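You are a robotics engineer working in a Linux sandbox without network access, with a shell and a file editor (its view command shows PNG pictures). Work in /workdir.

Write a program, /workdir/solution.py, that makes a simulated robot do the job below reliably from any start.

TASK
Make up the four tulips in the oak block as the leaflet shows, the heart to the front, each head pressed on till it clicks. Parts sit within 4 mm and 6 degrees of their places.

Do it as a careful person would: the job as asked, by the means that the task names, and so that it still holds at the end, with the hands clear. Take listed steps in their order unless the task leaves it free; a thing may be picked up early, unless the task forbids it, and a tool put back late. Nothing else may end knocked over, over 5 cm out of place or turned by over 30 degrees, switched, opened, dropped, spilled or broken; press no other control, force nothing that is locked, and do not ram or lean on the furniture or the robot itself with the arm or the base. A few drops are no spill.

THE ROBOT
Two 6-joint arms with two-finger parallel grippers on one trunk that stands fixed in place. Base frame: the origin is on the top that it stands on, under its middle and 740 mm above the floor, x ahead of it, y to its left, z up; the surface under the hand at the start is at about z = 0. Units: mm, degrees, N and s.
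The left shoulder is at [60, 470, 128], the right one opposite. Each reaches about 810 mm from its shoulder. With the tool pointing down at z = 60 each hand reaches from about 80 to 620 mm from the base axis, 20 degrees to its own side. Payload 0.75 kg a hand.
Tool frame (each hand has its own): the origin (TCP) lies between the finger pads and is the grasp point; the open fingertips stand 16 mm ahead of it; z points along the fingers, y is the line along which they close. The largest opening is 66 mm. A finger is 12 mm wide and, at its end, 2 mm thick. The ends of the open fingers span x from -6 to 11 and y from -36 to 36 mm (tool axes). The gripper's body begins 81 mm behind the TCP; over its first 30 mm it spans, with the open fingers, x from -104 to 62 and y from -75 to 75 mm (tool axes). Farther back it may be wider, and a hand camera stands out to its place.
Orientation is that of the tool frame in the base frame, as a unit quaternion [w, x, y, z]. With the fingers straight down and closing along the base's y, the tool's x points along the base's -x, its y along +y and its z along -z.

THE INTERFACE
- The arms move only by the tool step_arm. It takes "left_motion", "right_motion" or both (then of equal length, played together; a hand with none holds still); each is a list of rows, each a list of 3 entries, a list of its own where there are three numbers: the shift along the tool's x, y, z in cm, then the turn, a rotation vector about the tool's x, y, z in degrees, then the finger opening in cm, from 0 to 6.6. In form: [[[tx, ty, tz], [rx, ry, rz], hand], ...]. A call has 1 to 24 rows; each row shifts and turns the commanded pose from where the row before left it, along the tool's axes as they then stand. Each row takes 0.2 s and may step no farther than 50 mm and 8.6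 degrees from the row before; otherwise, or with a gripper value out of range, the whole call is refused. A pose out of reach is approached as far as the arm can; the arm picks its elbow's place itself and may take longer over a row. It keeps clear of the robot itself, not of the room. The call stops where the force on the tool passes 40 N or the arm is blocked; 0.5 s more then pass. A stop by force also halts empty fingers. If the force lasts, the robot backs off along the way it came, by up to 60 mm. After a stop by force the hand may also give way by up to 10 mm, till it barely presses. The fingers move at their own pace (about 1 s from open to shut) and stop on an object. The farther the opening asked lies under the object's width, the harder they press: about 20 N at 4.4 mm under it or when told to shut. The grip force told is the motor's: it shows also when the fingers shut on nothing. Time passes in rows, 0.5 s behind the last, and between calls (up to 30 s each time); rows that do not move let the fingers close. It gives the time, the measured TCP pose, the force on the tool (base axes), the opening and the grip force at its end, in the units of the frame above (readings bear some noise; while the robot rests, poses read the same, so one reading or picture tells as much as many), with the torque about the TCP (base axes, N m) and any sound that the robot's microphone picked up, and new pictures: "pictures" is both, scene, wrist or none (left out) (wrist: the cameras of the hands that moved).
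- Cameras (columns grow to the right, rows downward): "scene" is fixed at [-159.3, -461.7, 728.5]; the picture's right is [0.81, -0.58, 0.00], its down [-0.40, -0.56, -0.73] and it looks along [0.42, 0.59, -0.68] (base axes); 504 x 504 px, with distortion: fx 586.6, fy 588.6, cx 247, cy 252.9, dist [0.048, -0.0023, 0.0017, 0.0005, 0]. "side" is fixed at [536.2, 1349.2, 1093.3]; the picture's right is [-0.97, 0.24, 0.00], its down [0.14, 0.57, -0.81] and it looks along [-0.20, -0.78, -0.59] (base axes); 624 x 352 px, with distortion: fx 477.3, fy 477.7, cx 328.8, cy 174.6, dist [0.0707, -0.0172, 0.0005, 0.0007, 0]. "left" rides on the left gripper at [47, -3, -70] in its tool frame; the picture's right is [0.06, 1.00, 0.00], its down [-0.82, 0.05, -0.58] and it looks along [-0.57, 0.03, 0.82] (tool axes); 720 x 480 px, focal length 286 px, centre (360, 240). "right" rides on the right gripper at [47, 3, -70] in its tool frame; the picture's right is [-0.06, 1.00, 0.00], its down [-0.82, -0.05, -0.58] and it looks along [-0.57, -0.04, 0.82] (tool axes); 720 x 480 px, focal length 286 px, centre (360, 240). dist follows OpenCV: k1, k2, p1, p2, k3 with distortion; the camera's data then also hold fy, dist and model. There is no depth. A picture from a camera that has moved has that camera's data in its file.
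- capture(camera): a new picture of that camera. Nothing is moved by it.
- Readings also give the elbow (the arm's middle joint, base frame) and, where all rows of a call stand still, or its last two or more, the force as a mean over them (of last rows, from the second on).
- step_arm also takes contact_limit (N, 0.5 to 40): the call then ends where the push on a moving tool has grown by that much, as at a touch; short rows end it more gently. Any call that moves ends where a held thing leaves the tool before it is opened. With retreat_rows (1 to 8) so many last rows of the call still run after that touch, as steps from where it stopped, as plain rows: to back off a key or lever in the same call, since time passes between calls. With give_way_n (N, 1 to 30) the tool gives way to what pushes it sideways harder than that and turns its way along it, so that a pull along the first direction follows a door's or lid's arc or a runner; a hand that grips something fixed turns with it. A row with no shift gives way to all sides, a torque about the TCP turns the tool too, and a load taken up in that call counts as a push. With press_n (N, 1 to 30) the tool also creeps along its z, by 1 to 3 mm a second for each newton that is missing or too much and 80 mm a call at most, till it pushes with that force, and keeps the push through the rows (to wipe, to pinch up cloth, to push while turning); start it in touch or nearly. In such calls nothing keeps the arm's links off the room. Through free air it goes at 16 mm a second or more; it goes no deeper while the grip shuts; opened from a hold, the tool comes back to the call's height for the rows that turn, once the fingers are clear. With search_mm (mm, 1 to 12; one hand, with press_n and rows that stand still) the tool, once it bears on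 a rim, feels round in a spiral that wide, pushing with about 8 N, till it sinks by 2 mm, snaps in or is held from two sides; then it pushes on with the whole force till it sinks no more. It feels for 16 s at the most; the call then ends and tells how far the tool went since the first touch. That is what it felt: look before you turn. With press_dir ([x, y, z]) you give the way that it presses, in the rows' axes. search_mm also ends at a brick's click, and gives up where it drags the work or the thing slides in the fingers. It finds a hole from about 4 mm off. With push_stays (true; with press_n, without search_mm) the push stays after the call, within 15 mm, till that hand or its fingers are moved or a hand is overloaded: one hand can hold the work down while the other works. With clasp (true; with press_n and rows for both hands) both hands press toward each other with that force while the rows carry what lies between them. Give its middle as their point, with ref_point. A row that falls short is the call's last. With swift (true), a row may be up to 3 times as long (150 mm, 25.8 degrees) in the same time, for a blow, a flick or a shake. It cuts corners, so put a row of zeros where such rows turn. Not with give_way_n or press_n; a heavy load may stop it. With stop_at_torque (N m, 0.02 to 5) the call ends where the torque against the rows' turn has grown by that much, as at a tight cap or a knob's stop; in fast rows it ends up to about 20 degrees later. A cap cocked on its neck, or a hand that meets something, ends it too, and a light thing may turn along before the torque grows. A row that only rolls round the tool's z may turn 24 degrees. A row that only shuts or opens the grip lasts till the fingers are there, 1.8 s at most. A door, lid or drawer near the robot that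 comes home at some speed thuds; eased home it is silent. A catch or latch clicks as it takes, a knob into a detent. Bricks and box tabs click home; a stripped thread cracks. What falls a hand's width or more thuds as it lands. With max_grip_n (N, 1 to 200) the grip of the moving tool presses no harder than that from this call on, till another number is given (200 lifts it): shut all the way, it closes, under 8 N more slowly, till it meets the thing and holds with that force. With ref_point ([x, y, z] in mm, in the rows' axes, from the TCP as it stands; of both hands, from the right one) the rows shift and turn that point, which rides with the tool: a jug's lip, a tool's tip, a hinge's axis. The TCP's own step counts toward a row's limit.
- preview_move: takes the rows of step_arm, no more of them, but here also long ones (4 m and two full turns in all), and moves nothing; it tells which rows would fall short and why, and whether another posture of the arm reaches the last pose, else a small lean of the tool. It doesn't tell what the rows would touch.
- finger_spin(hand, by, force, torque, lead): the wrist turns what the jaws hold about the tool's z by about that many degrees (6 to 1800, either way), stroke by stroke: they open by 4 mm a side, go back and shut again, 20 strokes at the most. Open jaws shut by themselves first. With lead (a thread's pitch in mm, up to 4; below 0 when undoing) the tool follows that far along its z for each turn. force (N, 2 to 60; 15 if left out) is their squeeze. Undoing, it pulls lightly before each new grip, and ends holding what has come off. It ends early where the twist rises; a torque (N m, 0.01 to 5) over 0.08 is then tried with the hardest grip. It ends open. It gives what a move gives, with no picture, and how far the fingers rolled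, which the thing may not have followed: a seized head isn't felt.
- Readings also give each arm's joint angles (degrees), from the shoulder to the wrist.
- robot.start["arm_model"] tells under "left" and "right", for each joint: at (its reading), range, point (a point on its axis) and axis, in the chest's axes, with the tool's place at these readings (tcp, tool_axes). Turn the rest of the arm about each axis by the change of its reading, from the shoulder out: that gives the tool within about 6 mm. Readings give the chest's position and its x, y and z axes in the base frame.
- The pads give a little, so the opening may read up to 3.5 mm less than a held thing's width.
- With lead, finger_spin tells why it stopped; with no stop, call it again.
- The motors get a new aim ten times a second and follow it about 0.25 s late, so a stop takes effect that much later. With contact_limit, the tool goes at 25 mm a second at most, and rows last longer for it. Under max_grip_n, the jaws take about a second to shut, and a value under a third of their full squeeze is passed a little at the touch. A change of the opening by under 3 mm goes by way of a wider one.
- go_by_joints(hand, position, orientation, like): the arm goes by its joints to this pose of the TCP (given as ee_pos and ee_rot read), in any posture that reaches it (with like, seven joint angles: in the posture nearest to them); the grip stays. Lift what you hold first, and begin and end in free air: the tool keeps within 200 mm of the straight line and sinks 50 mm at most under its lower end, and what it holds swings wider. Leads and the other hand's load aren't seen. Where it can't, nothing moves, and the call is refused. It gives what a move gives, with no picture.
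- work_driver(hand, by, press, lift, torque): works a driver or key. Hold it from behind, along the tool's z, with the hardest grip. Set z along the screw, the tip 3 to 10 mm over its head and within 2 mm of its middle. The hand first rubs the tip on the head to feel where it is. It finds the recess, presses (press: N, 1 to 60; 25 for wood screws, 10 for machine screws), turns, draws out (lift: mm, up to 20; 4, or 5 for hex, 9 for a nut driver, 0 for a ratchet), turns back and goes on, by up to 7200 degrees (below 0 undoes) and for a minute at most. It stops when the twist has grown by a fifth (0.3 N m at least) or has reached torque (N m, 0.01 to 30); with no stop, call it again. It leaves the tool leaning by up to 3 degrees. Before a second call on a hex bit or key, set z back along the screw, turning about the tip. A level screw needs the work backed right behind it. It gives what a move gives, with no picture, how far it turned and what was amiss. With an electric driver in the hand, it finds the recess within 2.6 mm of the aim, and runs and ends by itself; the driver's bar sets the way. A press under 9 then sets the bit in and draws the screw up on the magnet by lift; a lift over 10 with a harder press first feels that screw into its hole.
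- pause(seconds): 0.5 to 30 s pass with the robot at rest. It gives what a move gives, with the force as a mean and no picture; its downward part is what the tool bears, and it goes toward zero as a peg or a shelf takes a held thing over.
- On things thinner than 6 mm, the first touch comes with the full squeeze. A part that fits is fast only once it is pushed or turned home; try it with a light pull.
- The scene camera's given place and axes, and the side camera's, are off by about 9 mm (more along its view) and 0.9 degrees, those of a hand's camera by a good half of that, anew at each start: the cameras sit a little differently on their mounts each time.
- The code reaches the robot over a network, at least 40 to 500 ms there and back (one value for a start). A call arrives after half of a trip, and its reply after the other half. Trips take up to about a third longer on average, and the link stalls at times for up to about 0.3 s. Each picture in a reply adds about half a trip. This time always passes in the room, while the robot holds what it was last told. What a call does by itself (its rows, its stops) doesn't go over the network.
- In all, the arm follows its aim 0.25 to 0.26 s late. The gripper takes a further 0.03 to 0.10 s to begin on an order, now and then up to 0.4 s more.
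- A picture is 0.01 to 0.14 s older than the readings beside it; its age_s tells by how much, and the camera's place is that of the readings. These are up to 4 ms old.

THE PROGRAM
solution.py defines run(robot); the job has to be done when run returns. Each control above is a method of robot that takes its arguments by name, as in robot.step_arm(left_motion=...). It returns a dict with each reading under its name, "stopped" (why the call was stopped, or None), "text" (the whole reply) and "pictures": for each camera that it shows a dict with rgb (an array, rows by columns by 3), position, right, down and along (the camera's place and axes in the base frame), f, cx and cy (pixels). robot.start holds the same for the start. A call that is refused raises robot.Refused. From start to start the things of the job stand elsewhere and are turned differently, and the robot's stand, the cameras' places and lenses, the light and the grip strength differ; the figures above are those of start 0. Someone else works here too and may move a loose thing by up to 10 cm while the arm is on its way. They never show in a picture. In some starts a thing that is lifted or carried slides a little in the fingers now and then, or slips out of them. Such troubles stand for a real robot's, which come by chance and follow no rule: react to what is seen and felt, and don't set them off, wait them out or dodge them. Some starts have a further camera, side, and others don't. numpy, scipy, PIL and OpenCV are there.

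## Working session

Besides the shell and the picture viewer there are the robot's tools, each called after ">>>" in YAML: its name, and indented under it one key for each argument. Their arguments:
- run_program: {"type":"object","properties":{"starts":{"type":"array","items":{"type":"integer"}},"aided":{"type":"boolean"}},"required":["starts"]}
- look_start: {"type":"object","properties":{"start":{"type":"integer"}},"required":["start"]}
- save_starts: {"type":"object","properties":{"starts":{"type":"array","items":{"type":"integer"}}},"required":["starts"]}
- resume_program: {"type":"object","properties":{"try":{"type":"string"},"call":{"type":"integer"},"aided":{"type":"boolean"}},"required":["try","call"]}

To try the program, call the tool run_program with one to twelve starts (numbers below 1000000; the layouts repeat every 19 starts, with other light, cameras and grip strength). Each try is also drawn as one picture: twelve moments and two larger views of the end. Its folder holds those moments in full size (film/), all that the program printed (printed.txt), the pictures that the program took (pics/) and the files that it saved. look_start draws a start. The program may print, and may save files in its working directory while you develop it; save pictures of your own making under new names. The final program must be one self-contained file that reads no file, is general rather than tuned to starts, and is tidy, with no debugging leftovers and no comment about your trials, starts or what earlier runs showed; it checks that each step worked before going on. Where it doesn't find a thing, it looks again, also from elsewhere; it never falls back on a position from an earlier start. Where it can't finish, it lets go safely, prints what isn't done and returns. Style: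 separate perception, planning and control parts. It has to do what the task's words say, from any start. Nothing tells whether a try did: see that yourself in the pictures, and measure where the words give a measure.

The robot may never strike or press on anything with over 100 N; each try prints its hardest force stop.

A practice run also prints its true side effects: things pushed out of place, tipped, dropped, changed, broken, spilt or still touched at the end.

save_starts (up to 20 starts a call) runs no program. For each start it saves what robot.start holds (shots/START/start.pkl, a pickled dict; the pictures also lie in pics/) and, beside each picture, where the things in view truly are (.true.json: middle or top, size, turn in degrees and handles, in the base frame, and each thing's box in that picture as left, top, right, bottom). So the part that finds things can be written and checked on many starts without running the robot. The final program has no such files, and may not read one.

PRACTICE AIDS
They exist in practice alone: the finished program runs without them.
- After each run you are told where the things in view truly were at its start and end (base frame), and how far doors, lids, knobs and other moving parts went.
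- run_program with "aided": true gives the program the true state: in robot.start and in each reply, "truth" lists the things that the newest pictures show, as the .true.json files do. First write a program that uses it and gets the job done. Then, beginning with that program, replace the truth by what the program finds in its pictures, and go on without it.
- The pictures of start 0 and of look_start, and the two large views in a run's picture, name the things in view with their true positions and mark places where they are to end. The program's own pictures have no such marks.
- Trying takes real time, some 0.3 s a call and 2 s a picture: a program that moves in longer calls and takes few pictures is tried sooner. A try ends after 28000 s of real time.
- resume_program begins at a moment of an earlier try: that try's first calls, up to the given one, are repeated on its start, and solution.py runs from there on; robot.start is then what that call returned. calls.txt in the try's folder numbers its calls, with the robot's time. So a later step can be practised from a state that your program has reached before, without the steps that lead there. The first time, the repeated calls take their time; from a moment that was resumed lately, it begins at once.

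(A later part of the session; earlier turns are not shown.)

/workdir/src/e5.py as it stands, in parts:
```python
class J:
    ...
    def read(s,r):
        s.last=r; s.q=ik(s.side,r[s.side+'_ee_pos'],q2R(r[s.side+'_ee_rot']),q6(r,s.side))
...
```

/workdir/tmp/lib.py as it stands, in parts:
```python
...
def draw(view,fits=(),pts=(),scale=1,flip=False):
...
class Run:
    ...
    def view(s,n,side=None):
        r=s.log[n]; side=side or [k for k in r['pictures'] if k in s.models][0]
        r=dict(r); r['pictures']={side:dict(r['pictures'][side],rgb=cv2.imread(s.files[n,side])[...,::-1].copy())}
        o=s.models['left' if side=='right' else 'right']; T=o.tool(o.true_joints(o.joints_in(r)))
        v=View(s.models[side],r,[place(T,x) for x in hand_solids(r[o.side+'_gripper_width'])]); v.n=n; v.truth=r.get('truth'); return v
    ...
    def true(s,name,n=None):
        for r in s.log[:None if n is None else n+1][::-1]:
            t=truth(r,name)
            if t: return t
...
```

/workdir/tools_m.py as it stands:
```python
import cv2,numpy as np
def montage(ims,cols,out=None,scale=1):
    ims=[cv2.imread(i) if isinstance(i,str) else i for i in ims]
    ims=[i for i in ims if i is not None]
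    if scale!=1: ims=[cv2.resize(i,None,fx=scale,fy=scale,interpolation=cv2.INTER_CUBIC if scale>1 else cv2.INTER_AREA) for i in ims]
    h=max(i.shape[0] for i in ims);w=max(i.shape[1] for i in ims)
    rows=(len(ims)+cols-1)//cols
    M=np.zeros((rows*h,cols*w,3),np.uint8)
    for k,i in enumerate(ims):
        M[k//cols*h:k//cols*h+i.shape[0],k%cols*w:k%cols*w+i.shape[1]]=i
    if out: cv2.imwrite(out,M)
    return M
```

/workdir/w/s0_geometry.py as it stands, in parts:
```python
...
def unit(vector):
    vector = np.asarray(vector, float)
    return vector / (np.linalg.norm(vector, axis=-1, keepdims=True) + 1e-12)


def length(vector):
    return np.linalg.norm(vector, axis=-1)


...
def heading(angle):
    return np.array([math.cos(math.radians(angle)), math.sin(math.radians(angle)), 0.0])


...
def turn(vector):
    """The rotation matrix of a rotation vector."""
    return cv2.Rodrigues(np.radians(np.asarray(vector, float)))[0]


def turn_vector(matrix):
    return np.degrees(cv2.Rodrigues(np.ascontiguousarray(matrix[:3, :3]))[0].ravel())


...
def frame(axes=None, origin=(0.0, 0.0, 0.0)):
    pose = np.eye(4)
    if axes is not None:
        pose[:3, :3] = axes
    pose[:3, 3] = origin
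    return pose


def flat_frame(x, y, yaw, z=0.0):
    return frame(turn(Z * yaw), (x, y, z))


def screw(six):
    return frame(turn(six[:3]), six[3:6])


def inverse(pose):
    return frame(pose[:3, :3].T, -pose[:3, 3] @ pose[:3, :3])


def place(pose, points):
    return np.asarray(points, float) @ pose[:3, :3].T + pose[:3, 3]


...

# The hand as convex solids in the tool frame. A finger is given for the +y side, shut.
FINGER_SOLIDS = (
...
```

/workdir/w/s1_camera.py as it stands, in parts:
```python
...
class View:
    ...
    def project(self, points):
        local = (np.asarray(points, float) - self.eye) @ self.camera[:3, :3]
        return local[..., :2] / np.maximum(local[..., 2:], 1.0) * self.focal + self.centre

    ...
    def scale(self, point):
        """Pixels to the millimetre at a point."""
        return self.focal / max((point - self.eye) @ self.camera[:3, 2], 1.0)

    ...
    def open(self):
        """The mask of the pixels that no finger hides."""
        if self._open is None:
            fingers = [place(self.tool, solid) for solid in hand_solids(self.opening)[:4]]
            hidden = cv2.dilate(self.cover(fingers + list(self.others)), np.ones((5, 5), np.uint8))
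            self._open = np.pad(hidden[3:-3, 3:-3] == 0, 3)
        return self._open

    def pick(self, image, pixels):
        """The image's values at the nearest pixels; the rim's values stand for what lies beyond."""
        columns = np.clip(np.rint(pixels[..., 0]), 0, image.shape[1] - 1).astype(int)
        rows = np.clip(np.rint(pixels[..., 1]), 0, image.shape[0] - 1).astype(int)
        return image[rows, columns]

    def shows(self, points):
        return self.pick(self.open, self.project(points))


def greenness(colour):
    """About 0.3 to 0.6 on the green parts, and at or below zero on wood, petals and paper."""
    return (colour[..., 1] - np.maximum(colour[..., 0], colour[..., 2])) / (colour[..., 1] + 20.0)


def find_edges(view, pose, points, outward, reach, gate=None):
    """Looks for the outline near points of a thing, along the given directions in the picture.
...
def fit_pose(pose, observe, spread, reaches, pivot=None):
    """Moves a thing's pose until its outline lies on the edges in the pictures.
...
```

View /workdir/tmp/a.png

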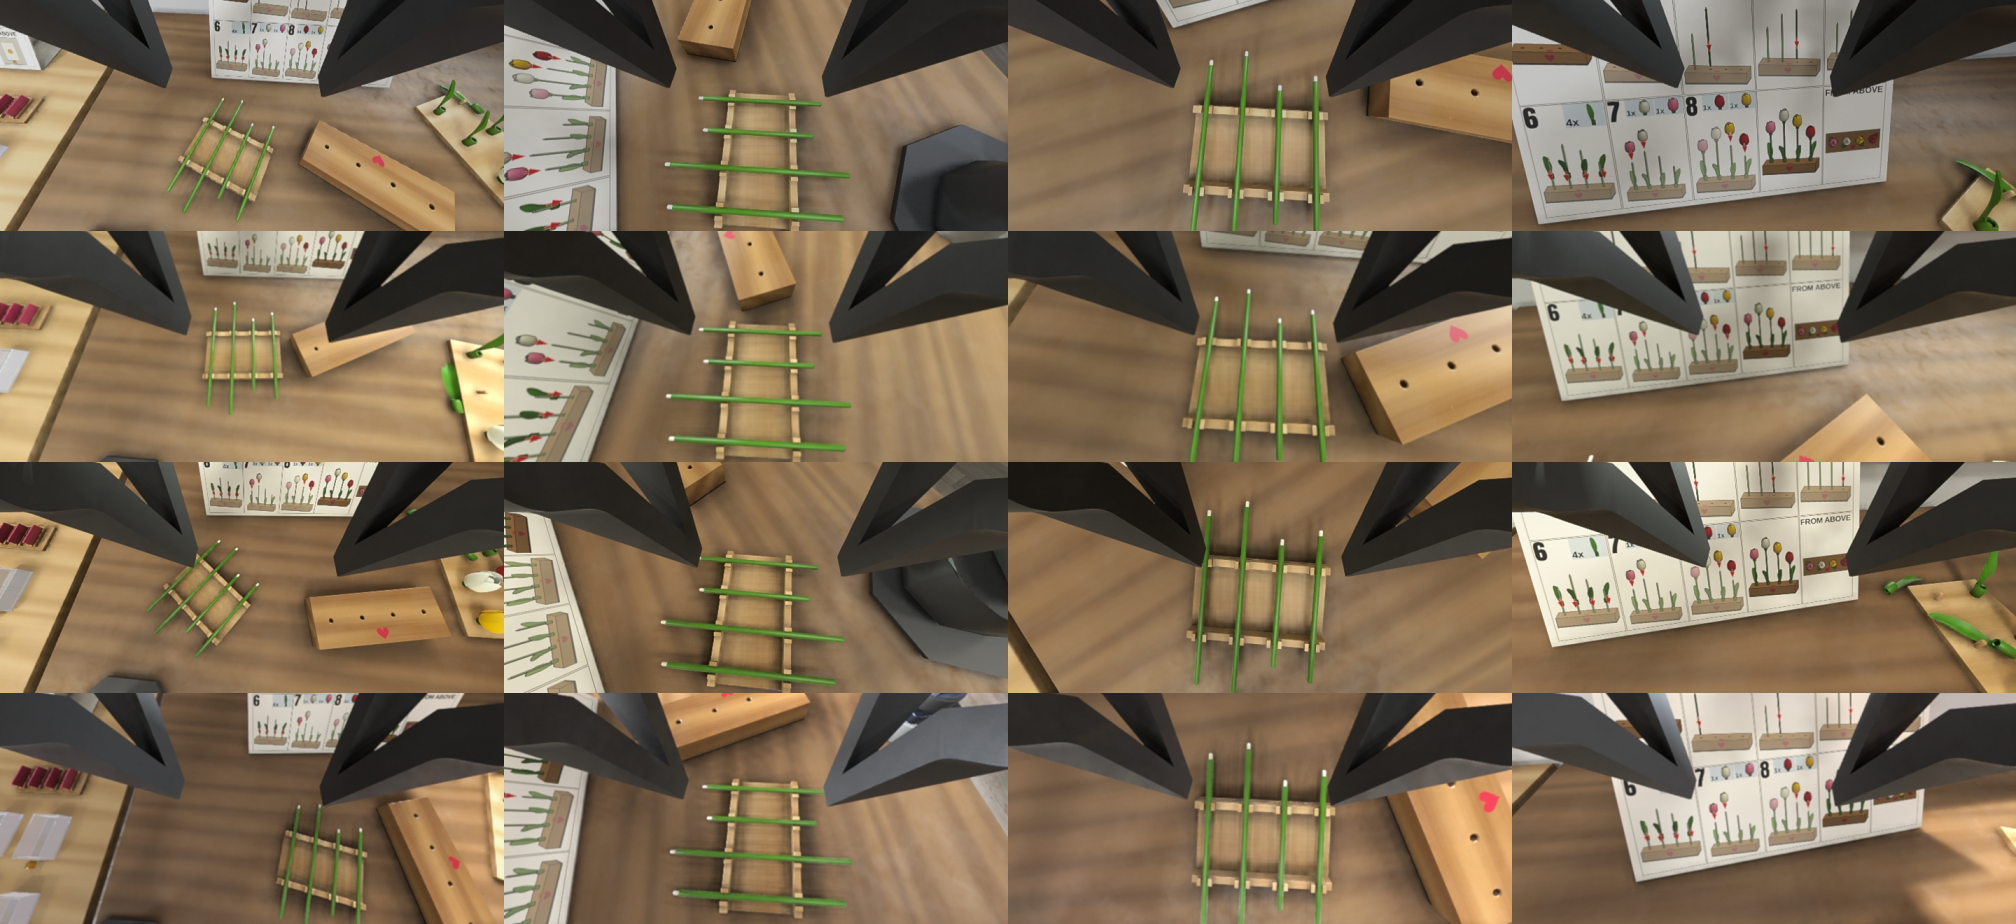

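```bash
cd /workdir; cat > tmp/t9.py <<'E'
exec(open('tmp/lib.py').read())
ims=[]
for st in (4,8):
    R=Run('010_start%d'%st) if st!=1 else Run('009')
    for n in R.notes:
        if n[1]=='shot' and n[2] in('overR','top','obl') and n[4]: ims.append(draw(R.view(n[0]),flip=True)[200:,60:660])
montage(ims,3,'tmp/a.png',1.1)
E
python3 tmp/t9.py
```

```text
(no output)
```

View /workdir/tmp/a.png

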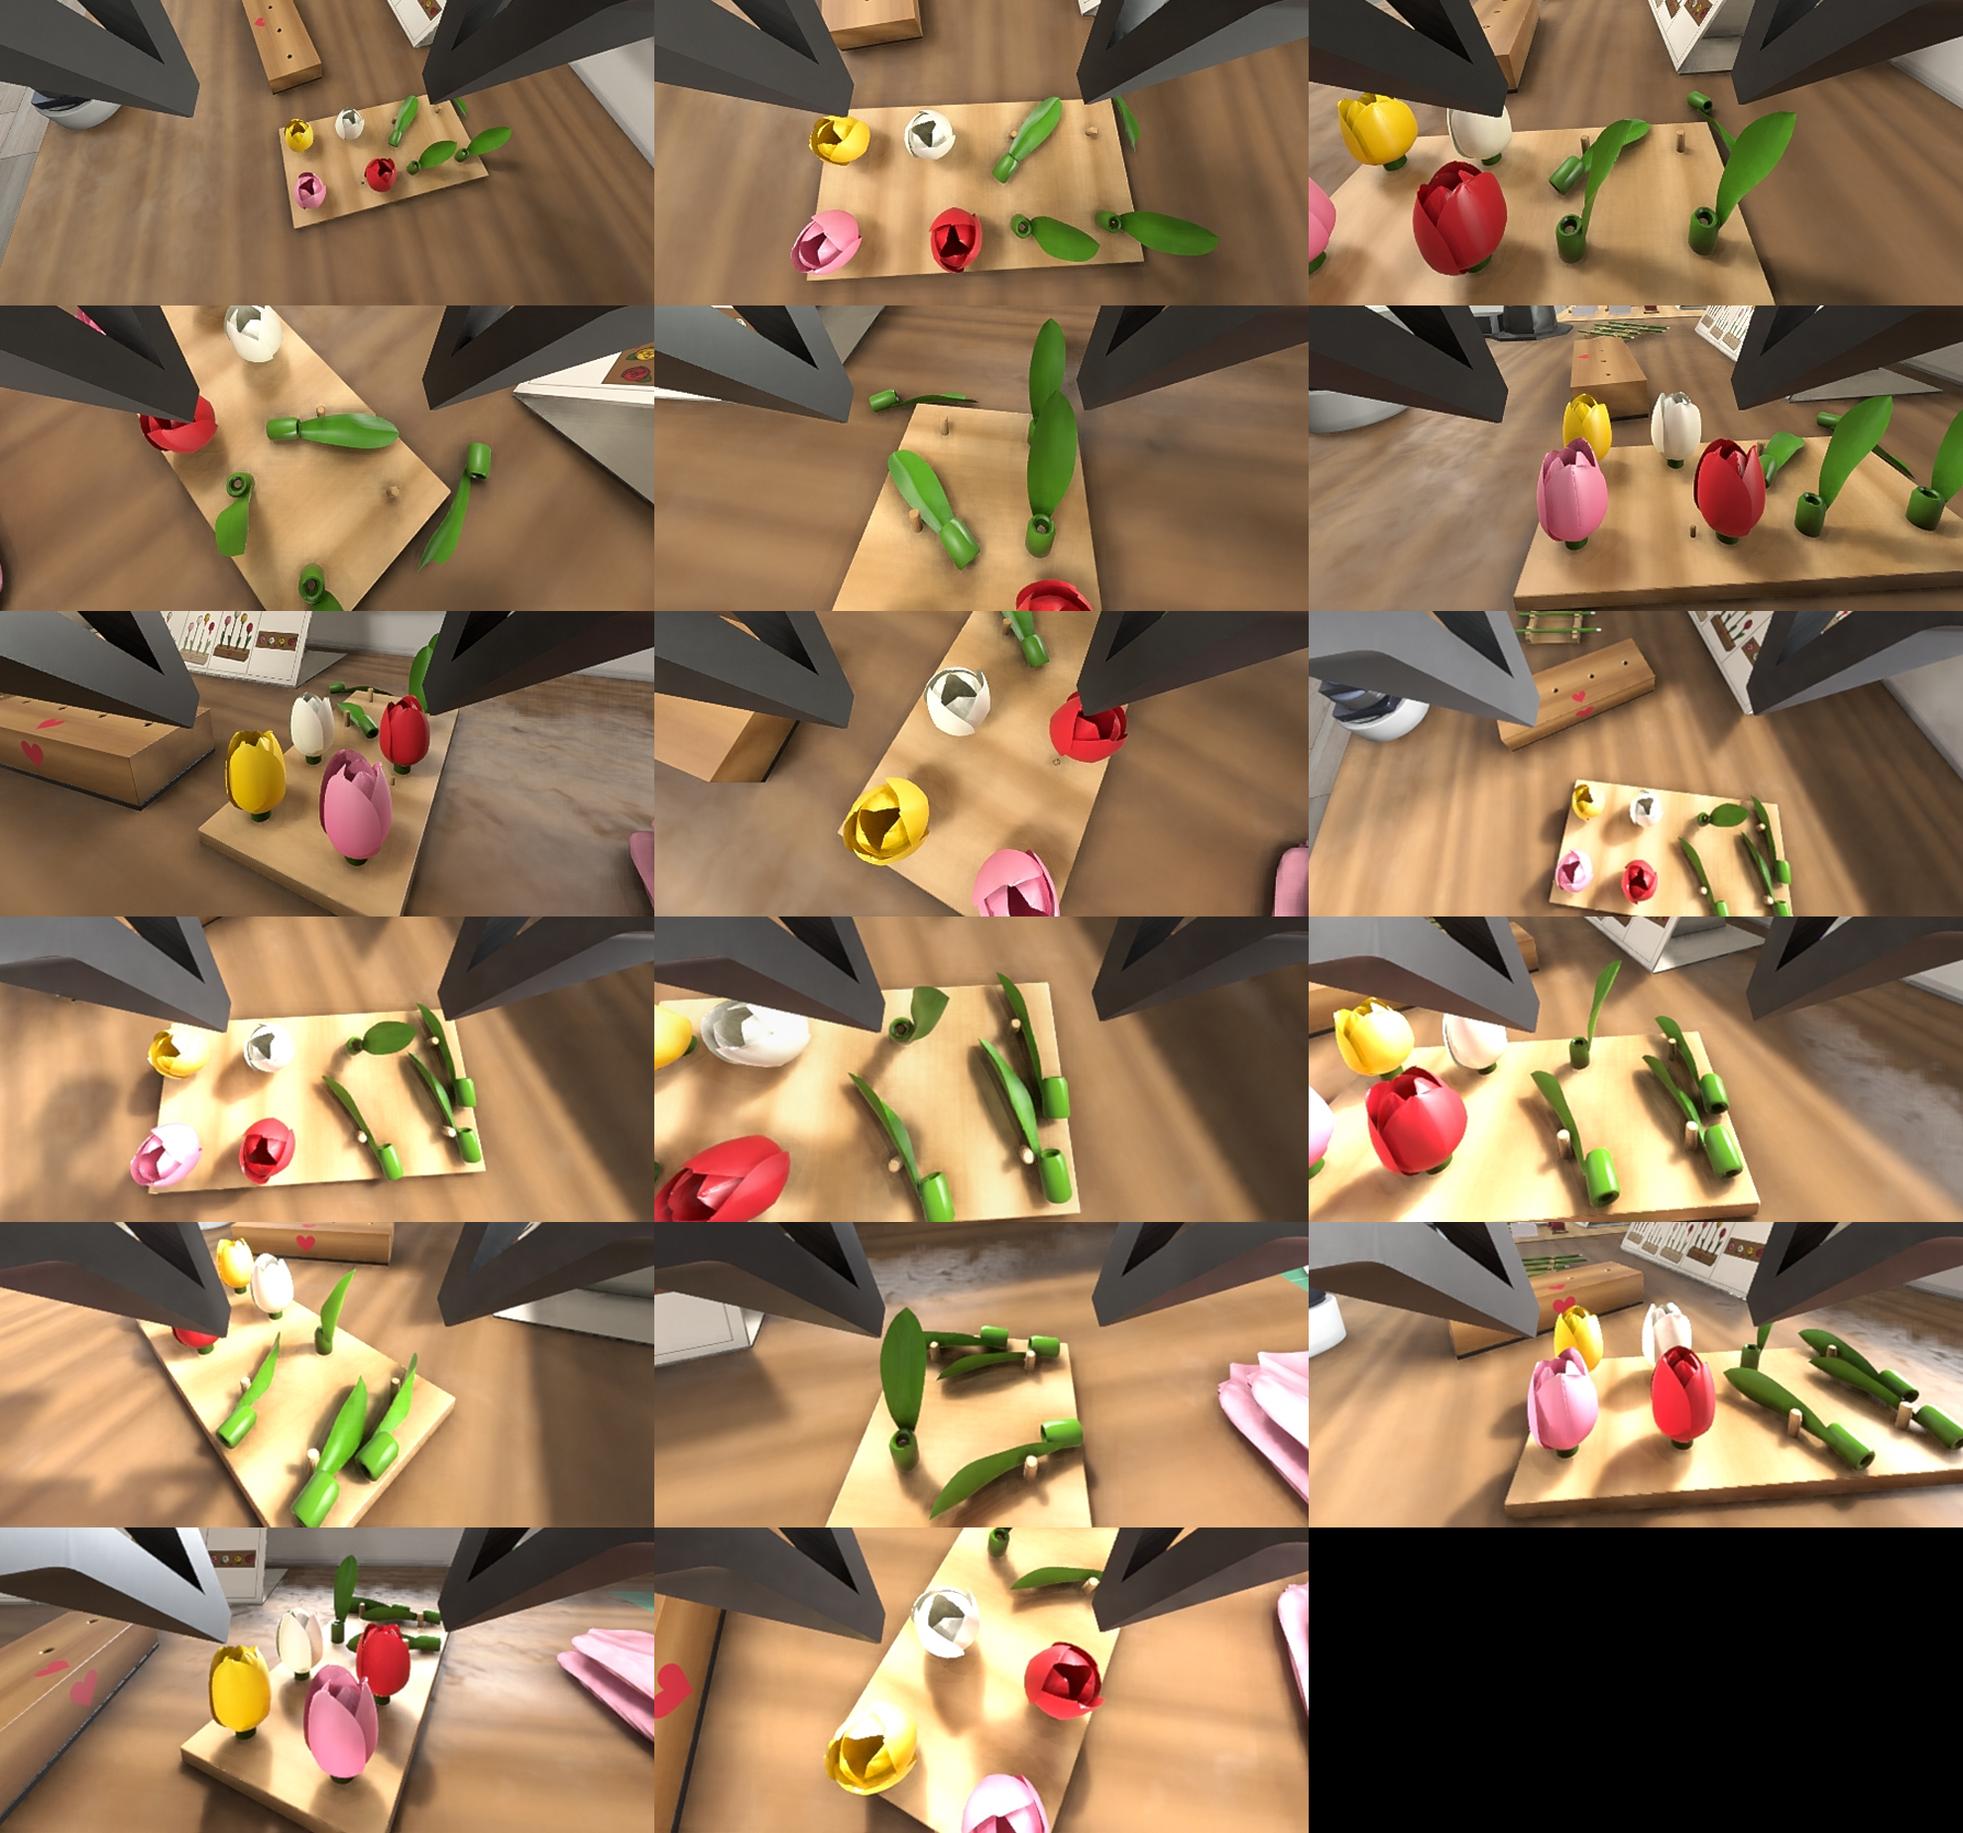

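```bash
cd /workdir; cat > tmp/t9.py <<'E'
exec(open('tmp/lib.py').read())
ims=[]
for st,ks in ((4,(1,3)),(12,(1,))):
    R=Run('010_start%d'%st)
    lv=[t for t in R.log[0]['truth'] if t['name']=='tulip leaf']; tb=R.true('oak block'); off=np.r_[R.block[:2,3]-tb['centre'][:2],0]
    print(lv)
    for k in ks:
      c=np.array(lv[k]['centre'])+off
      for n in R.notes:
        if n[1]=='shot' and n[2] in('top','obl') and n[4]:
            v=R.view(n[0]); p=v.project(c); s=v.scale(c); h=int(55*s)
            if not v.shows(c) or s<1.1: continue
            im=cv2.warpAffine(v.rgb[...,::-1].copy(),np.array([[-200/h,0,200+p[0]*200/h],[0,-200/h,200+p[1]*200/h]]),(400,400),flags=cv2.INTER_CUBIC); ims.append(im)
montage(ims[:15],5,'tmp/a.png',1)
print([t for t in R.log[0]['truth'] if 'head' in t['name'] or 'stem' in t['name']])
E
python3 tmp/t9.py
```

```text
[{'name': 'tulip leaf', 'centre': [445.0, -140.0, 16.0], 'size': [22.0, 37.0, 82.0], 'yaw': -42.0, 'tilt': 74, 'foot_top_z': [-13.0, 46.0]}, {'name': 'tulip leaf', 'centre': [445.0, -205.0, 51.0], 'size': [22.0, 37.0, 82.0], 'yaw': -89.0, 'tilt': 3, 'foot_top_z': [9.0, 93.0]}, {'name': 'tulip leaf', 'centre': [529.0, -112.0, 6.0], 'size': [22.0, 37.0, 82.0], 'yaw': -161.0, 'tilt': 81, 'foot_top_z': [-21.0, 33.0]}, {'name': 'tulip leaf', 'centre': [511.0, -204.0, 51.0], 'size': [22.0, 37.0, 82.0], 'yaw': -89.0, 'tilt': 3, 'foot_top_z': [9.0, 93.0]}]
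[{'name': 'tulip leaf', 'centre': [301.0, -238.0, 51.0], 'size': [22.0, 37.0, 82.0], 'yaw': -72.0, 'tilt': 3, 'foot_top_z': [9.0, 93.0]}, {'name': 'tulip leaf', 'centre': [322.0, -300.0, 51.0], 'size': [22.0, 37.0, 82.0], 'yaw': -72.0, 'tilt': 3, 'foot_top_z': [9.0, 93.0]}, {'name': 'tulip leaf', 'centre': [363.0, -217.0, 51.0], 'size': [22.0, 37.0, 82.0], 'yaw': -72.0, 'tilt': 3, 'foot_top_z': [9.0, 93.0]}, {'name': 'tulip leaf', 'centre': [384.0, -279.0, 51.0], 'size': [22.0, 37.0, 82.0], 'yaw': -72.0, 'tilt': 3, 'foot_top_z': [9.0, 93.0]}]
[{'name': 'short stem', 'centre': [192.0, 180.0, 21.0], 'size': [6.0, 6.0, 161.0], 'yaw': -73.0, 'tilt': 90, 'foot_top_z': [17.0, 25.0]}, {'name': 'longest stem', 'centre': [169.0, 256.0, 21.0], 'size': [6.0, 6.0, 211.0], 'yaw': -73.0, 'tilt': 90, 'foot_top_z': [17.0, 25.0]}, {'name': 'long stem', 'centre': [158.0, 295.0, 21.0], 'size': [6.0, 6.0, 186.0], 'yaw': -73.0, 'tilt': 90, 'foot_top_z': [17.0, 25.0]}, {'name': 'shortest stem', 'centre': [181.0, 218.0, 21.0], 'size': [6.0, 6.0, 136.0], 'yaw': -73.0, 'tilt': 90, 'foot_top_z': [17.0, 25.0]}, {'name': 'pink tulip head', 'centre': [184.0, -346.0, 39.0], 'size': [35.0, 35.0, 58.0], 'yaw': 109.0, 'tilt': 0, 'foot_top_z': [10.0, 68.0]}, {'name': 'white tulip head', 'centre': [225.0, -262.0, 39.0], 'size': [35.0, 35.0, 58.0], 'yaw': 109.0, 'tilt': 0, 'foot_top_z': [10.0, 68.0]}, {'name': 'yellow tulip head', 'centre': [163.0, -283.0, 39.0], 'size': [35.0, 35.0, 58.0], 'yaw': 109.0, 'tilt': 0, 'foot_top_z': [10.0, 68.0]}, {'name': 'red tulip head', 'centre': [248.0, -305.0, 39.0], 'size': [35.0, 35.0, 58.0], 'yaw': -68.0, 'tilt': 0, 'foot_top_z': [10.0, 68.0]}, {'name': 'stem rest', 'centre': [172.0, 237.0, 12.0], 'size': [150.0, 90.0, 23.0], 'yaw': -73.0, 'tilt': 0, 'foot_top_z': [0.0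, 23.0]}]
```

View /workdir/tmp/a.png

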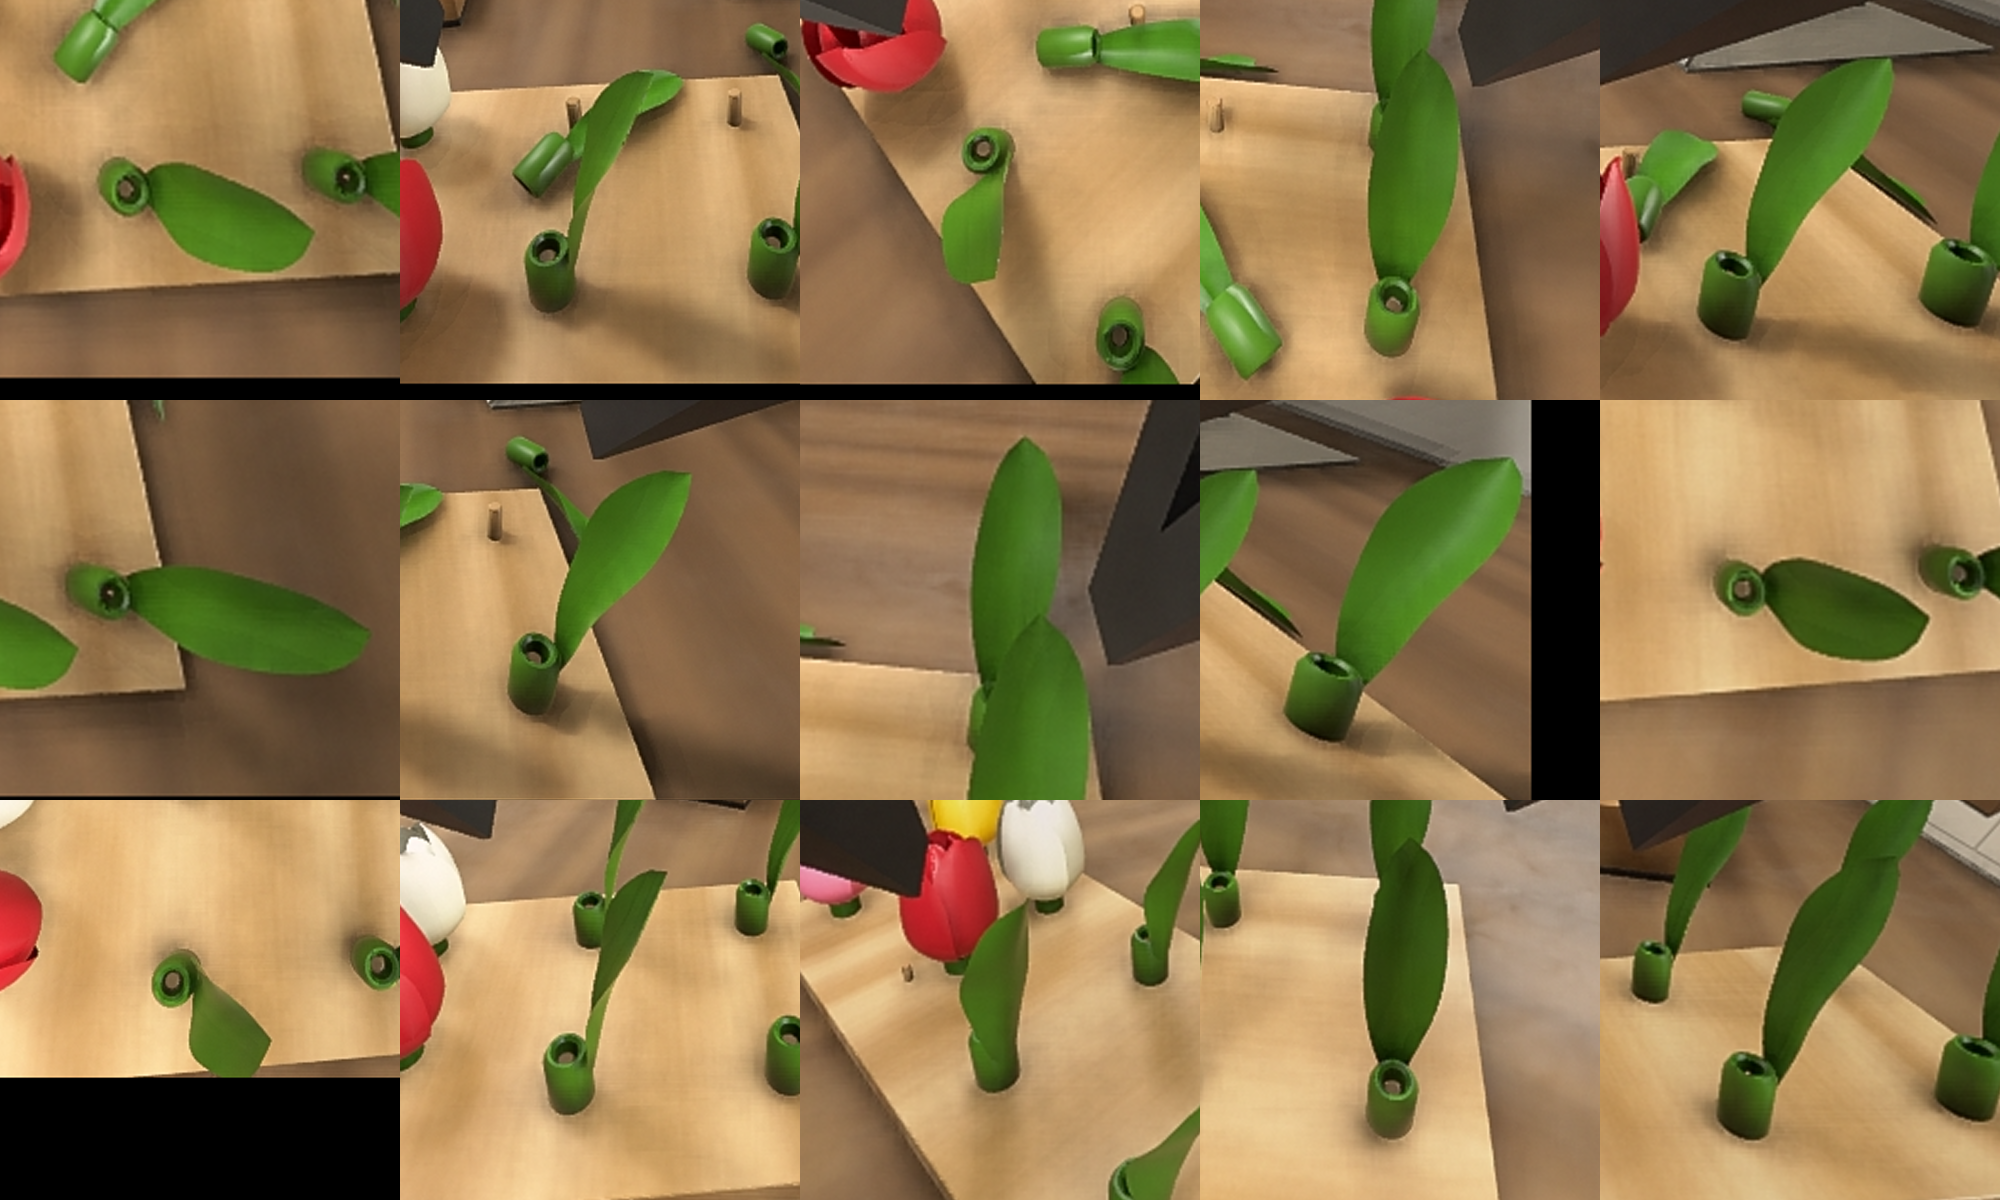

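```bash
cd /workdir; cat > w/s2_parts.py <<'E'


# =============================================================================================
# Perception: the loose parts
# =============================================================================================

def outline(view, pose, solids, spacing=3.0):
    """Points on the outline that convex solids have together in a picture, and its outward normals."""
    points, pixels, normals, owners, hulls = [], [], [], [], []
    for k, solid in enumerate(solids):
        corners = view.project(place(pose, solid))
        order = cv2.convexHull(corners.astype(np.float32), returnPoints=False).ravel()
        order = np.r_[order, order[0]]
        sides = np.diff(corners[order], axis=0)
        outward = unit(sides[:, ::-1] * (1, -1))
        walked = np.r_[0.0, np.cumsum(length(sides))]
        stops = np.linspace(0.0, walked[-1], int(min(walked[-1] / spacing, 150)) + 4)[:-1] + 0.01
        side = np.minimum(np.searchsorted(walked, stops) - 1, len(sides) - 1)
        share = ((stops - walked[side]) / (length(sides[side]) + 1e-9))[:, None]
        points.append(solid[order[side]] * (1 - share) + solid[order[side + 1]] * share)
        pixels.append(corners[order[side]] + sides[side] * share)
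        normals.append(outward[side])
        owners.append(np.full(len(stops), k))
        hulls.append((outward, (outward * corners[order[:-1]]).sum(1)))
    points, pixels, normals, owners = map(np.concatenate, (points, pixels, normals, owners))
    free = view.pick(view.open, pixels) & ((place(pose, points) - view.eye) @ view.camera[:3, 2] > 20)
    for k, (outward, limits) in enumerate(hulls):
        free &= (owners == k) | (((pixels + 0.8 * normals) @ outward.T - limits).max(1) > 0)
    return points[free], normals[free]


def green_edge(inside, outside):
    """Weighs the steps from a green part to something else."""
    return np.clip((greenness(inside) - 0.06) / 0.1, 0, 1) * np.clip((0.2 - greenness(outside)) / 0.1, 0, 1)


def fit_outline(views, pose, solids, spread, reaches, gate=green_edge, pivot=None):
    def observe(pose, reach):
        outlines = [outline(view, pose, solids) for view in views]
        marks = [find_edges(view, pose, *some, reach, gate) for view, some in zip(views, outlines) if len(some[0])]
        return marks, sum(len(points) for points, _ in outlines)

    return fit_pose(pose, observe, spread, reaches, pivot)
E
cat >> w/s0_geometry.py <<'E'
E
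python3 - <<'E'
s=open('/workdir/w/s0_geometry.py').read()
s=s.replace('''# The hand as convex solids''','''def lathe(*profile):
    """A round solid about the z axis, from pairs of height and radius."""
    return np.array([heading(angle) * radius + Z * height for height, radius in profile for angle in range(0, 360, 15)])


# The hand as convex solids''')
open('/workdir/w/s0_geometry.py','w').write(s)
E
cat > tmp/leafshape.py <<'E'
exec(open('tmp/lib.py').read())
from scipy.optimize import least_squares
from scipy.sparse import lil_matrix
ZS=np.array([12,19,28,39,50,61,70,77,82.])
def shape(p):
    rc,hc,cb,ct=p[:4]
    col=lathe((0,rc-cb),(cb*1.5,rc),(hc-ct*2,rc),(hc,rc-ct))
    S=p[4:].reshape(len(ZS),8)  # ribx riby, ax ay az, bx by bz
    sec=np.array([[[s[2],s[3],z+s[4]],[s[0],s[1],z],[s[5],s[6],z+s[7]]] for s,z in zip(S,ZS)])
    return [col]+[np.vstack([a,b]) for a,b in zip(sec,sec[1:])],sec
t=(ZS-12)/70; rib=5.5+25.5*t**1.7; w=np.array([2.5,4.5,8,10.5,11,9.5,7,3.5,.1]); tw=np.radians(25*t)
p0=np.r_[6,18,.7,.9,np.c_[rib,0*t,rib-w*np.sin(tw)*-1-1*w/11,-w*np.cos(tw),0*t,rib-w*np.sin(tw)-w/11,w*np.cos(tw),0*t].ravel()]
if len(sys.argv)>1: p0=np.r_[6,18,.7,.9,np.c_[rib,0*t,rib-w/11,-w,0*t,rib-w/11,w,0*t].ravel()]
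items=[]
for st in (12,11,4,2,0,9,6):
    R=Run('010_start%d'%st); tb=R.true('oak block'); D=R.block@inverse(flat_frame(*tb['centre'][:2],tb['yaw']))
    V=[R.view(n[0]) for n in R.notes if n[1]=='shot' and n[2] in('top','obl') and n[4]]
    for t in R.log[0]['truth']:
        if t['name']=='tulip leaf' and t['tilt']<6:
            T=flat_frame(*t['centre'][:2],t['yaw']+90,10.3); T=D@T@frame(turn(Y*3),(-14.5,0,0))
            vs=[v for v in V if v.scale(T[:3,3])>1.1 and v.shows(place(T,Z*10))]
            if len(vs)>=3: items.append([vs,T,T.copy()])
items=items[:16]; print(len(items))
p=p0.copy()
for it,reach in enumerate((8,5,4,3,2,2,2)):
    solids,_=shape(p); allv=np.vstack(solids); obs=[]
    for i,I in enumerate(items):
        if it==0: I[1]=fit_outline(I[0],I[1],solids,[1,1,1,4,4,2],(12,8)).pose
        for v in I[0]:
            P,N=outline(v,I[1],solids)
            if not len(P): continue
            m=find_edges(v,I[1],P,N,reach,green_edge)
            # express as barycentric on the nearest segment of a solid
            W=np.zeros((len(m.points),len(allv))); o=0; best=np.full(len(W),1e9)
            for s in solids:
                order=cv2.convexHull(v.project(place(I[1],s)).astype(np.float32),returnPoints=False).ravel(); nx=np.roll(order,-1)
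                a,b=s[order],s[nx]; u=np.clip(((m.points[:,None]-a)*(b-a)).sum(-1)/(((b-a)**2).sum(-1)+1e-9),0,1); d=length(a+u[...,None]*(b-a)-m.points[:,None]); k=d.argmin(1); r=np.arange(len(W))
                g=d[r,k]<best; best[g]=d[r,k][g]; W[g]=0; W[r[g],o+order[k[g]]]+=1-u[r,k][g]; W[r[g],o+nx[k[g]]]+=u[r,k][g]; o+=len(s)
            from scipy.sparse import csr_matrix
            obs.append((i,v,csr_matrix(W),m))
    n=len(p); sig=np.r_[1,2,.4,.4,np.tile([3,2,3,3,1.,3,3,1.],len(ZS))]
    def res(x):
        allv=np.vstack(shape(x[:n])[0]); Ts=[I[1]@screw(x[n+6*i:n+6*i+6]) for i,I in enumerate(items)]
        e=[(((v.project(place(Ts[i],W@allv))-m.pixels)*m.normals).sum(1))/max(.6,reach/4)*.5 for i,v,W,m in obs]
        pr=[np.r_[turn_vector(inverse(I[2])@T)/[.3,.3,.2],(T[2,3]-10.3)/.3] for I,T in zip(items,Ts)]
        S=(x[:n]-p0)[4:].reshape(-1,8)
        return np.concatenate(e+pr+[(x[:n]-p0)/sig,np.diff(S,2,axis=0).ravel()/.4])
    s=least_squares(res,np.r_[p,np.zeros(6*len(items))],loss='cauchy',f_scale=.6,max_nfev=4)
    p=s.x[:n]
    for i,I in enumerate(items): I[1]=I[1]@screw(s.x[n+6*i:n+6*i+6])
    print(it,round(s.cost),np.median(np.abs(s.fun))*2*max(.6,reach/4),p[:4])
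solids,sec=shape(p); print(sec.reshape(-1,9).round(1).tolist()); a=np.vstack(solids); print(a.min(0),a.max(0))
print(np.array([turn_vector(inverse(I[2])@I[1]) for I in items]).T)
ims=[]
for I in items[:8:2]:
    for v in I[0][:5]:
        P,N=outline(v,I[1],solids); c=place(I[1],(10,0,40)); q=v.project(c); h=55*v.scale(c); k=200/h
        im=cv2.warpAffine(v.rgb[...,::-1].copy(),np.array([[-k,0,200+q[0]*k],[0,-k,200+q[1]*k]]),(400,400),flags=cv2.INTER_CUBIC)
        for u in v.project(place(I[1],P)): cv2.circle(im,tuple(np.round(200-(u-q)*k).astype(int)),1,(255,0,255),-1)
        ims.append(im)
montage(ims[:15],5,'tmp/a.png',1)
E
time python3 tmp/leafshape.py flat
```

```text
16
0 486 0.6478615618546009 [ 6.7  15.03  3.28  1.09]
1 539 0.5036034189674939 [ 6.88 14.66  4.1   0.78]
2 637 0.48810654568304523 [ 6.87 14.89  4.2   0.72]
3 775 0.47955725342038724 [ 6.87 14.89  4.2   0.72]
4 828 0.4132183933532802 [ 6.91 15.4   4.02  0.96]
5 740 0.40905812755222676 [ 6.91 15.4   4.02  0.96]
6 740 0.40905812755222676 [ 6.91 15.4   4.02  0.96]
[[6.2, -4.1, 12.4, 8.1, -0.5, 12.0, 6.1, 2.5, 4.7], [6.9, -5.8, 19.2, 9.5, -0.4, 19.0, 6.3, 4.5, 14.3], [7.6, -8.2, 27.8, 11.4, -0.4, 28.0, 7.2, 7.4, 26.0], [9.2, -10.9, 40.7, 14.3, -0.3, 39.0, 9.9, 9.3, 38.8], [14.0, -12.1, 50.7, 18.2, -0.2, 50.0, 12.6, 9.7, 51.7], [20.5, -11.9, 61.1, 23.2, -0.1, 61.0, 15.9, 8.6, 63.6], [25.4, -9.6, 71.1, 23.0, -0.0, 70.0, 23.7, 5.4, 73.4], [31.0, -2.2, 79.1, 28.0, -1.3, 77.0, 32.0, 2.1, 78.4], [27.3, -1.8, 69.4, 32.0, -2.6, 82.0, 30.6, -2.4, 78.9]]
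[ -6.91 -12.08   0.  ] [32.04  9.74 82.  ]
[[-0.32 -0.11 -0.25 -0.39  0.05 -0.01 -0.34  0.32  0.26  0.17  0.02  0.03  0.06 -0.13 -0.09  0.03]
 [-1.68 -1.47 -1.6  -1.61 -1.   -1.18 -1.36 -1.35 -1.65 -1.57 -1.21 -1.59 -1.36 -1.35 -1.22 -1.65]
 [ 0.91  1.25  0.38  0.89  0.17  0.08 -0.23  1.72  0.33 -0.55  0.61  0.5   0.09  0.91  0.8   1.08]]
real	0m11.851s
user	0m14.248s
sys	0m0.296s
```

View /workdir/tmp/a.png

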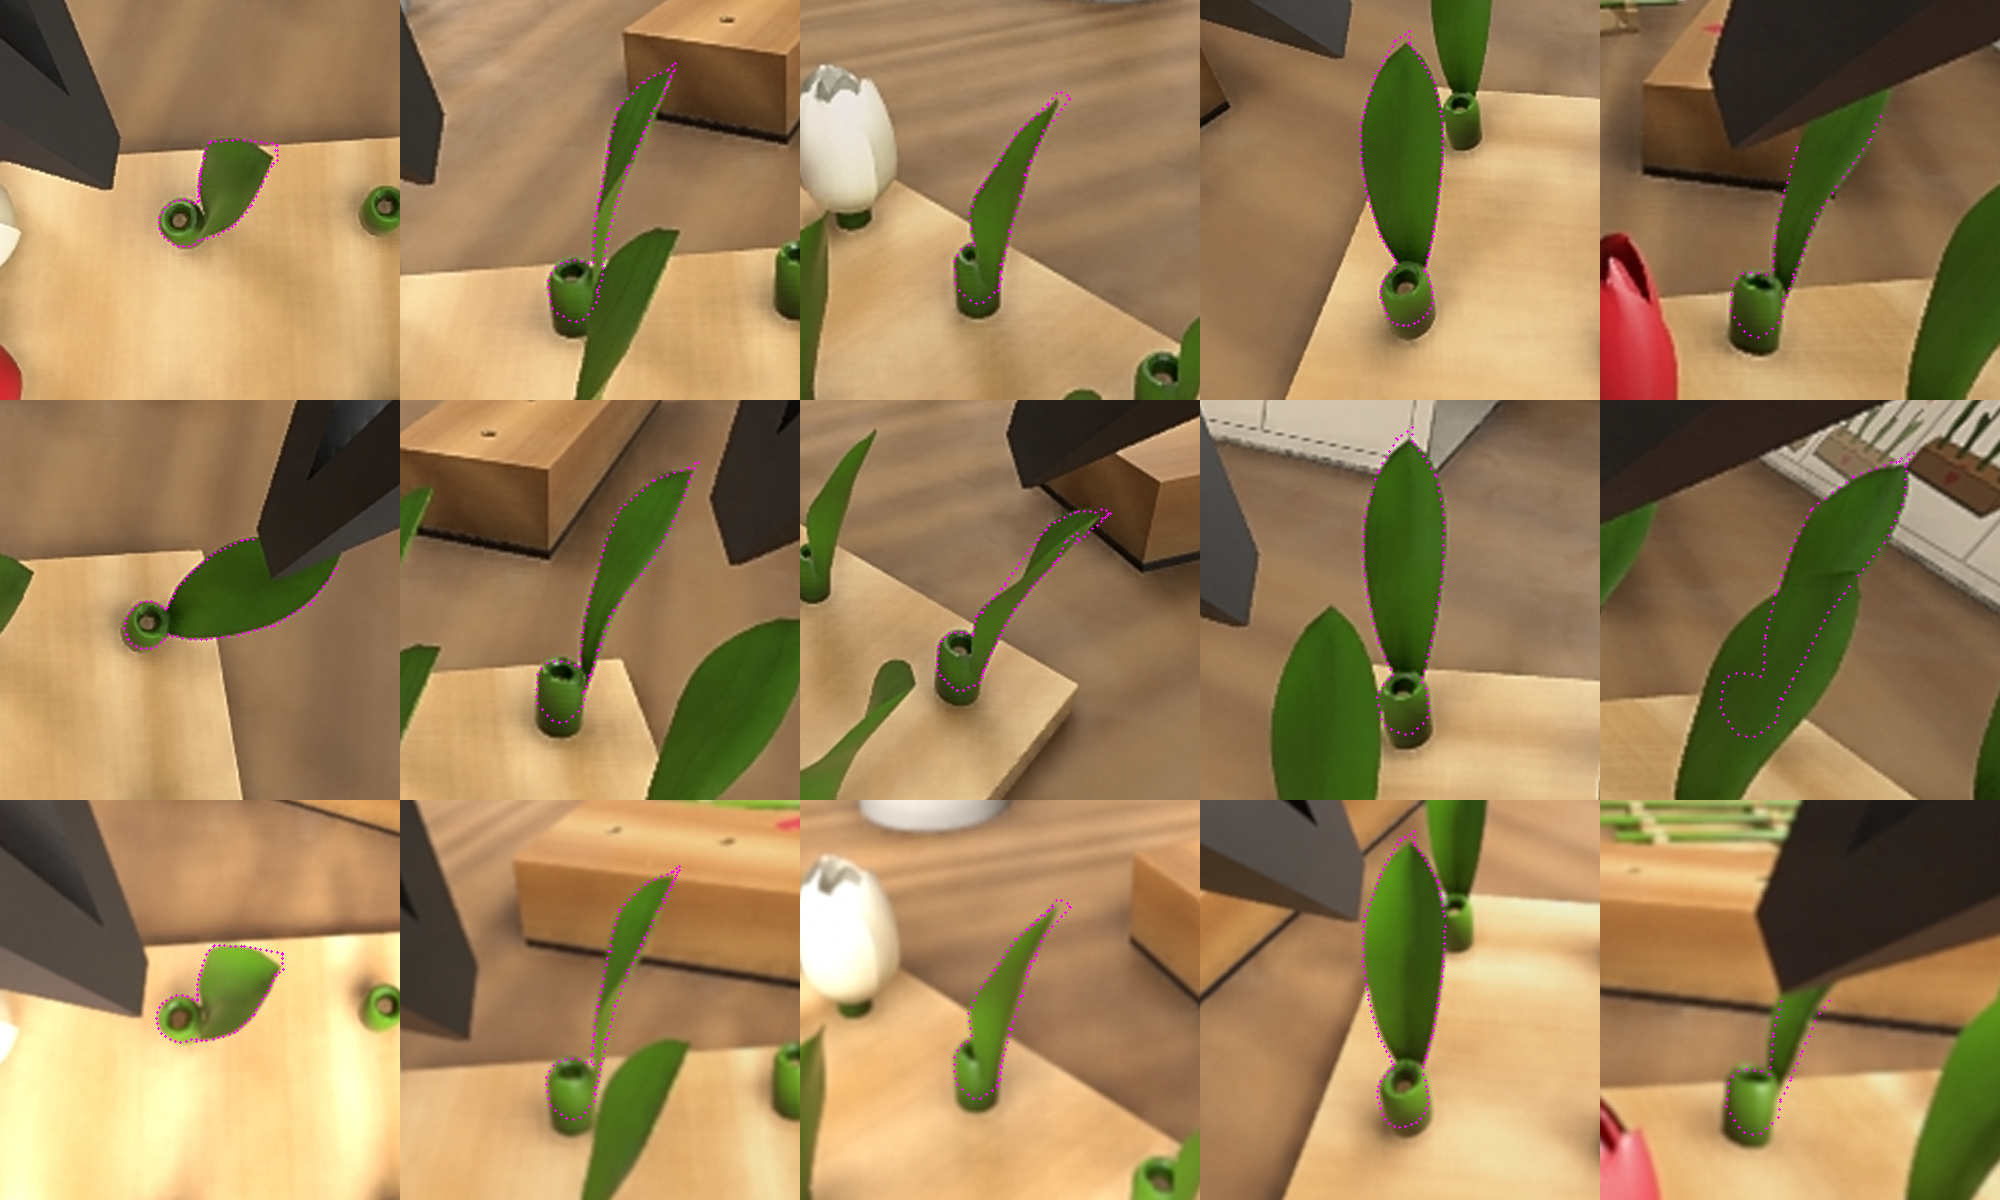

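```bash
cd /workdir; python3 - <<'E'
s=open('tmp/leafshape.py').read()
s=s.replace("sig=np.r_[1,2,.4,.4,np.tile([3,2,3,3,1.,3,3,1.],len(ZS))]","sig=np.r_[1,2,.05,.2,np.tile([3,2,3,3,.01,3,3,.01],len(ZS))]")
s=s.replace("(T[2,3]-10.3)/.3","(T[2,3]-10.3)/5").replace("[1,1,1,4,4,2]","[1,1,1,4,4,4]").replace("ZS=np.array([12,19,28,39,50,61,70,77,82.])","ZS=np.array([10,19,28,39,50,60,69,76,82.])")
s=s.replace("np.diff(S,2,axis=0).ravel()/.4]","np.diff(S,2,axis=0).ravel()/.5,(x[n-8:n-6]-x[n-6:n-4])/.01,(x[n-8:n-6]-x[n-3:n-1])/.01]")
s=s.replace("t=(ZS-12)/70","t=(ZS-10)/72")
s=s.replace("s=least_squares(res,np.r_[p,np.zeros(6*len(items))],loss='cauchy',f_scale=.6,max_nfev=4)","""ne=sum(len(o[3].points) for o in obs)
    def res2(x):
        e=res(x); e[:ne]=np.sign(e[:ne])*np.sqrt(np.log1p((e[:ne]/.6)**2))*.6; return e
    s=least_squares(res2,np.r_[p,np.zeros(6*len(items))],max_nfev=8,x_scale='jac')""")
s=s.replace("print(np.array([turn_vector","print([round(I[1][2,3],1) for I in items]); print(np.array([turn_vector")
open('tmp/leafshape.py','w').write(s)
E
time python3 tmp/leafshape.py flat
```

```text
16
0 488 0.6741099062973044 [ 6.54 13.61  0.72  0.95]
1 563 0.507493866563613 [ 6.7  13.48  0.73  0.85]
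2 627 0.45813895581378405 [ 6.76 13.71  0.73  0.89]
3 744 0.4190959923812556 [ 6.79 13.94  0.73  0.93]
4 793 0.3759229123466925 [ 6.82 14.32  0.72  1.04]
5 755 0.3711102514977645 [ 6.82 14.57  0.72  1.08]
6 746 0.3695584397634914 [ 6.81 14.75  0.72  1.08]
[[6.2, -3.9, 10.0, 8.0, -0.2, 10.0, 6.5, 4.1, 10.0], [6.7, -5.8, 19.0, 9.4, -0.3, 19.0, 6.3, 5.8, 19.0], [7.2, -8.4, 28.0, 11.2, -0.3, 28.0, 7.2, 8.1, 28.0], [8.6, -10.6, 39.0, 14.0, -0.4, 39.0, 9.3, 9.5, 39.0], [13.3, -11.9, 50.0, 17.6, -0.4, 50.0, 11.4, 9.9, 50.0], [19.1, -11.7, 60.0, 21.7, -0.5, 60.0, 13.7, 9.2, 60.0], [23.5, -9.6, 69.0, 25.5, -0.7, 69.0, 18.9, 7.3, 69.0], [27.1, -5.1, 76.0, 28.4, -1.0, 76.0, 25.4, 3.4, 76.0], [30.4, -1.3, 82.0, 30.4, -1.3, 82.0, 30.4, -1.3, 82.0]]
[ -6.81 -11.89   0.  ] [30.45  9.93 82.  ]
[np.float64(15.3), np.float64(16.0), np.float64(15.4), np.float64(15.8), np.float64(13.9), np.float64(14.0), np.float64(14.1), np.float64(13.6), np.float64(16.5), np.float64(16.3), np.float64(14.0), np.float64(13.6), np.float64(13.9), np.float64(15.3), np.float64(16.0), np.float64(15.3)]
[[-0.24 -0.21 -0.12 -0.24  0.1  -0.09  0.01  0.09  0.32  0.21  0.18  0.13  0.29 -0.09 -0.13  0.02]
 [-0.23  0.13 -0.17 -0.2   0.27  0.28  0.11  0.01 -0.24 -0.03  0.19 -0.04 -0.02  0.05  0.3  -0.12]
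 [ 0.02  0.09 -0.02  0.05 -0.04  0.02 -0.07  0.09 -0.07 -0.07 -0.01 -0.03 -0.06 -0.01  0.05  0.01]]
real	0m38.181s
user	0m49.645s
sys	0m0.240s
```

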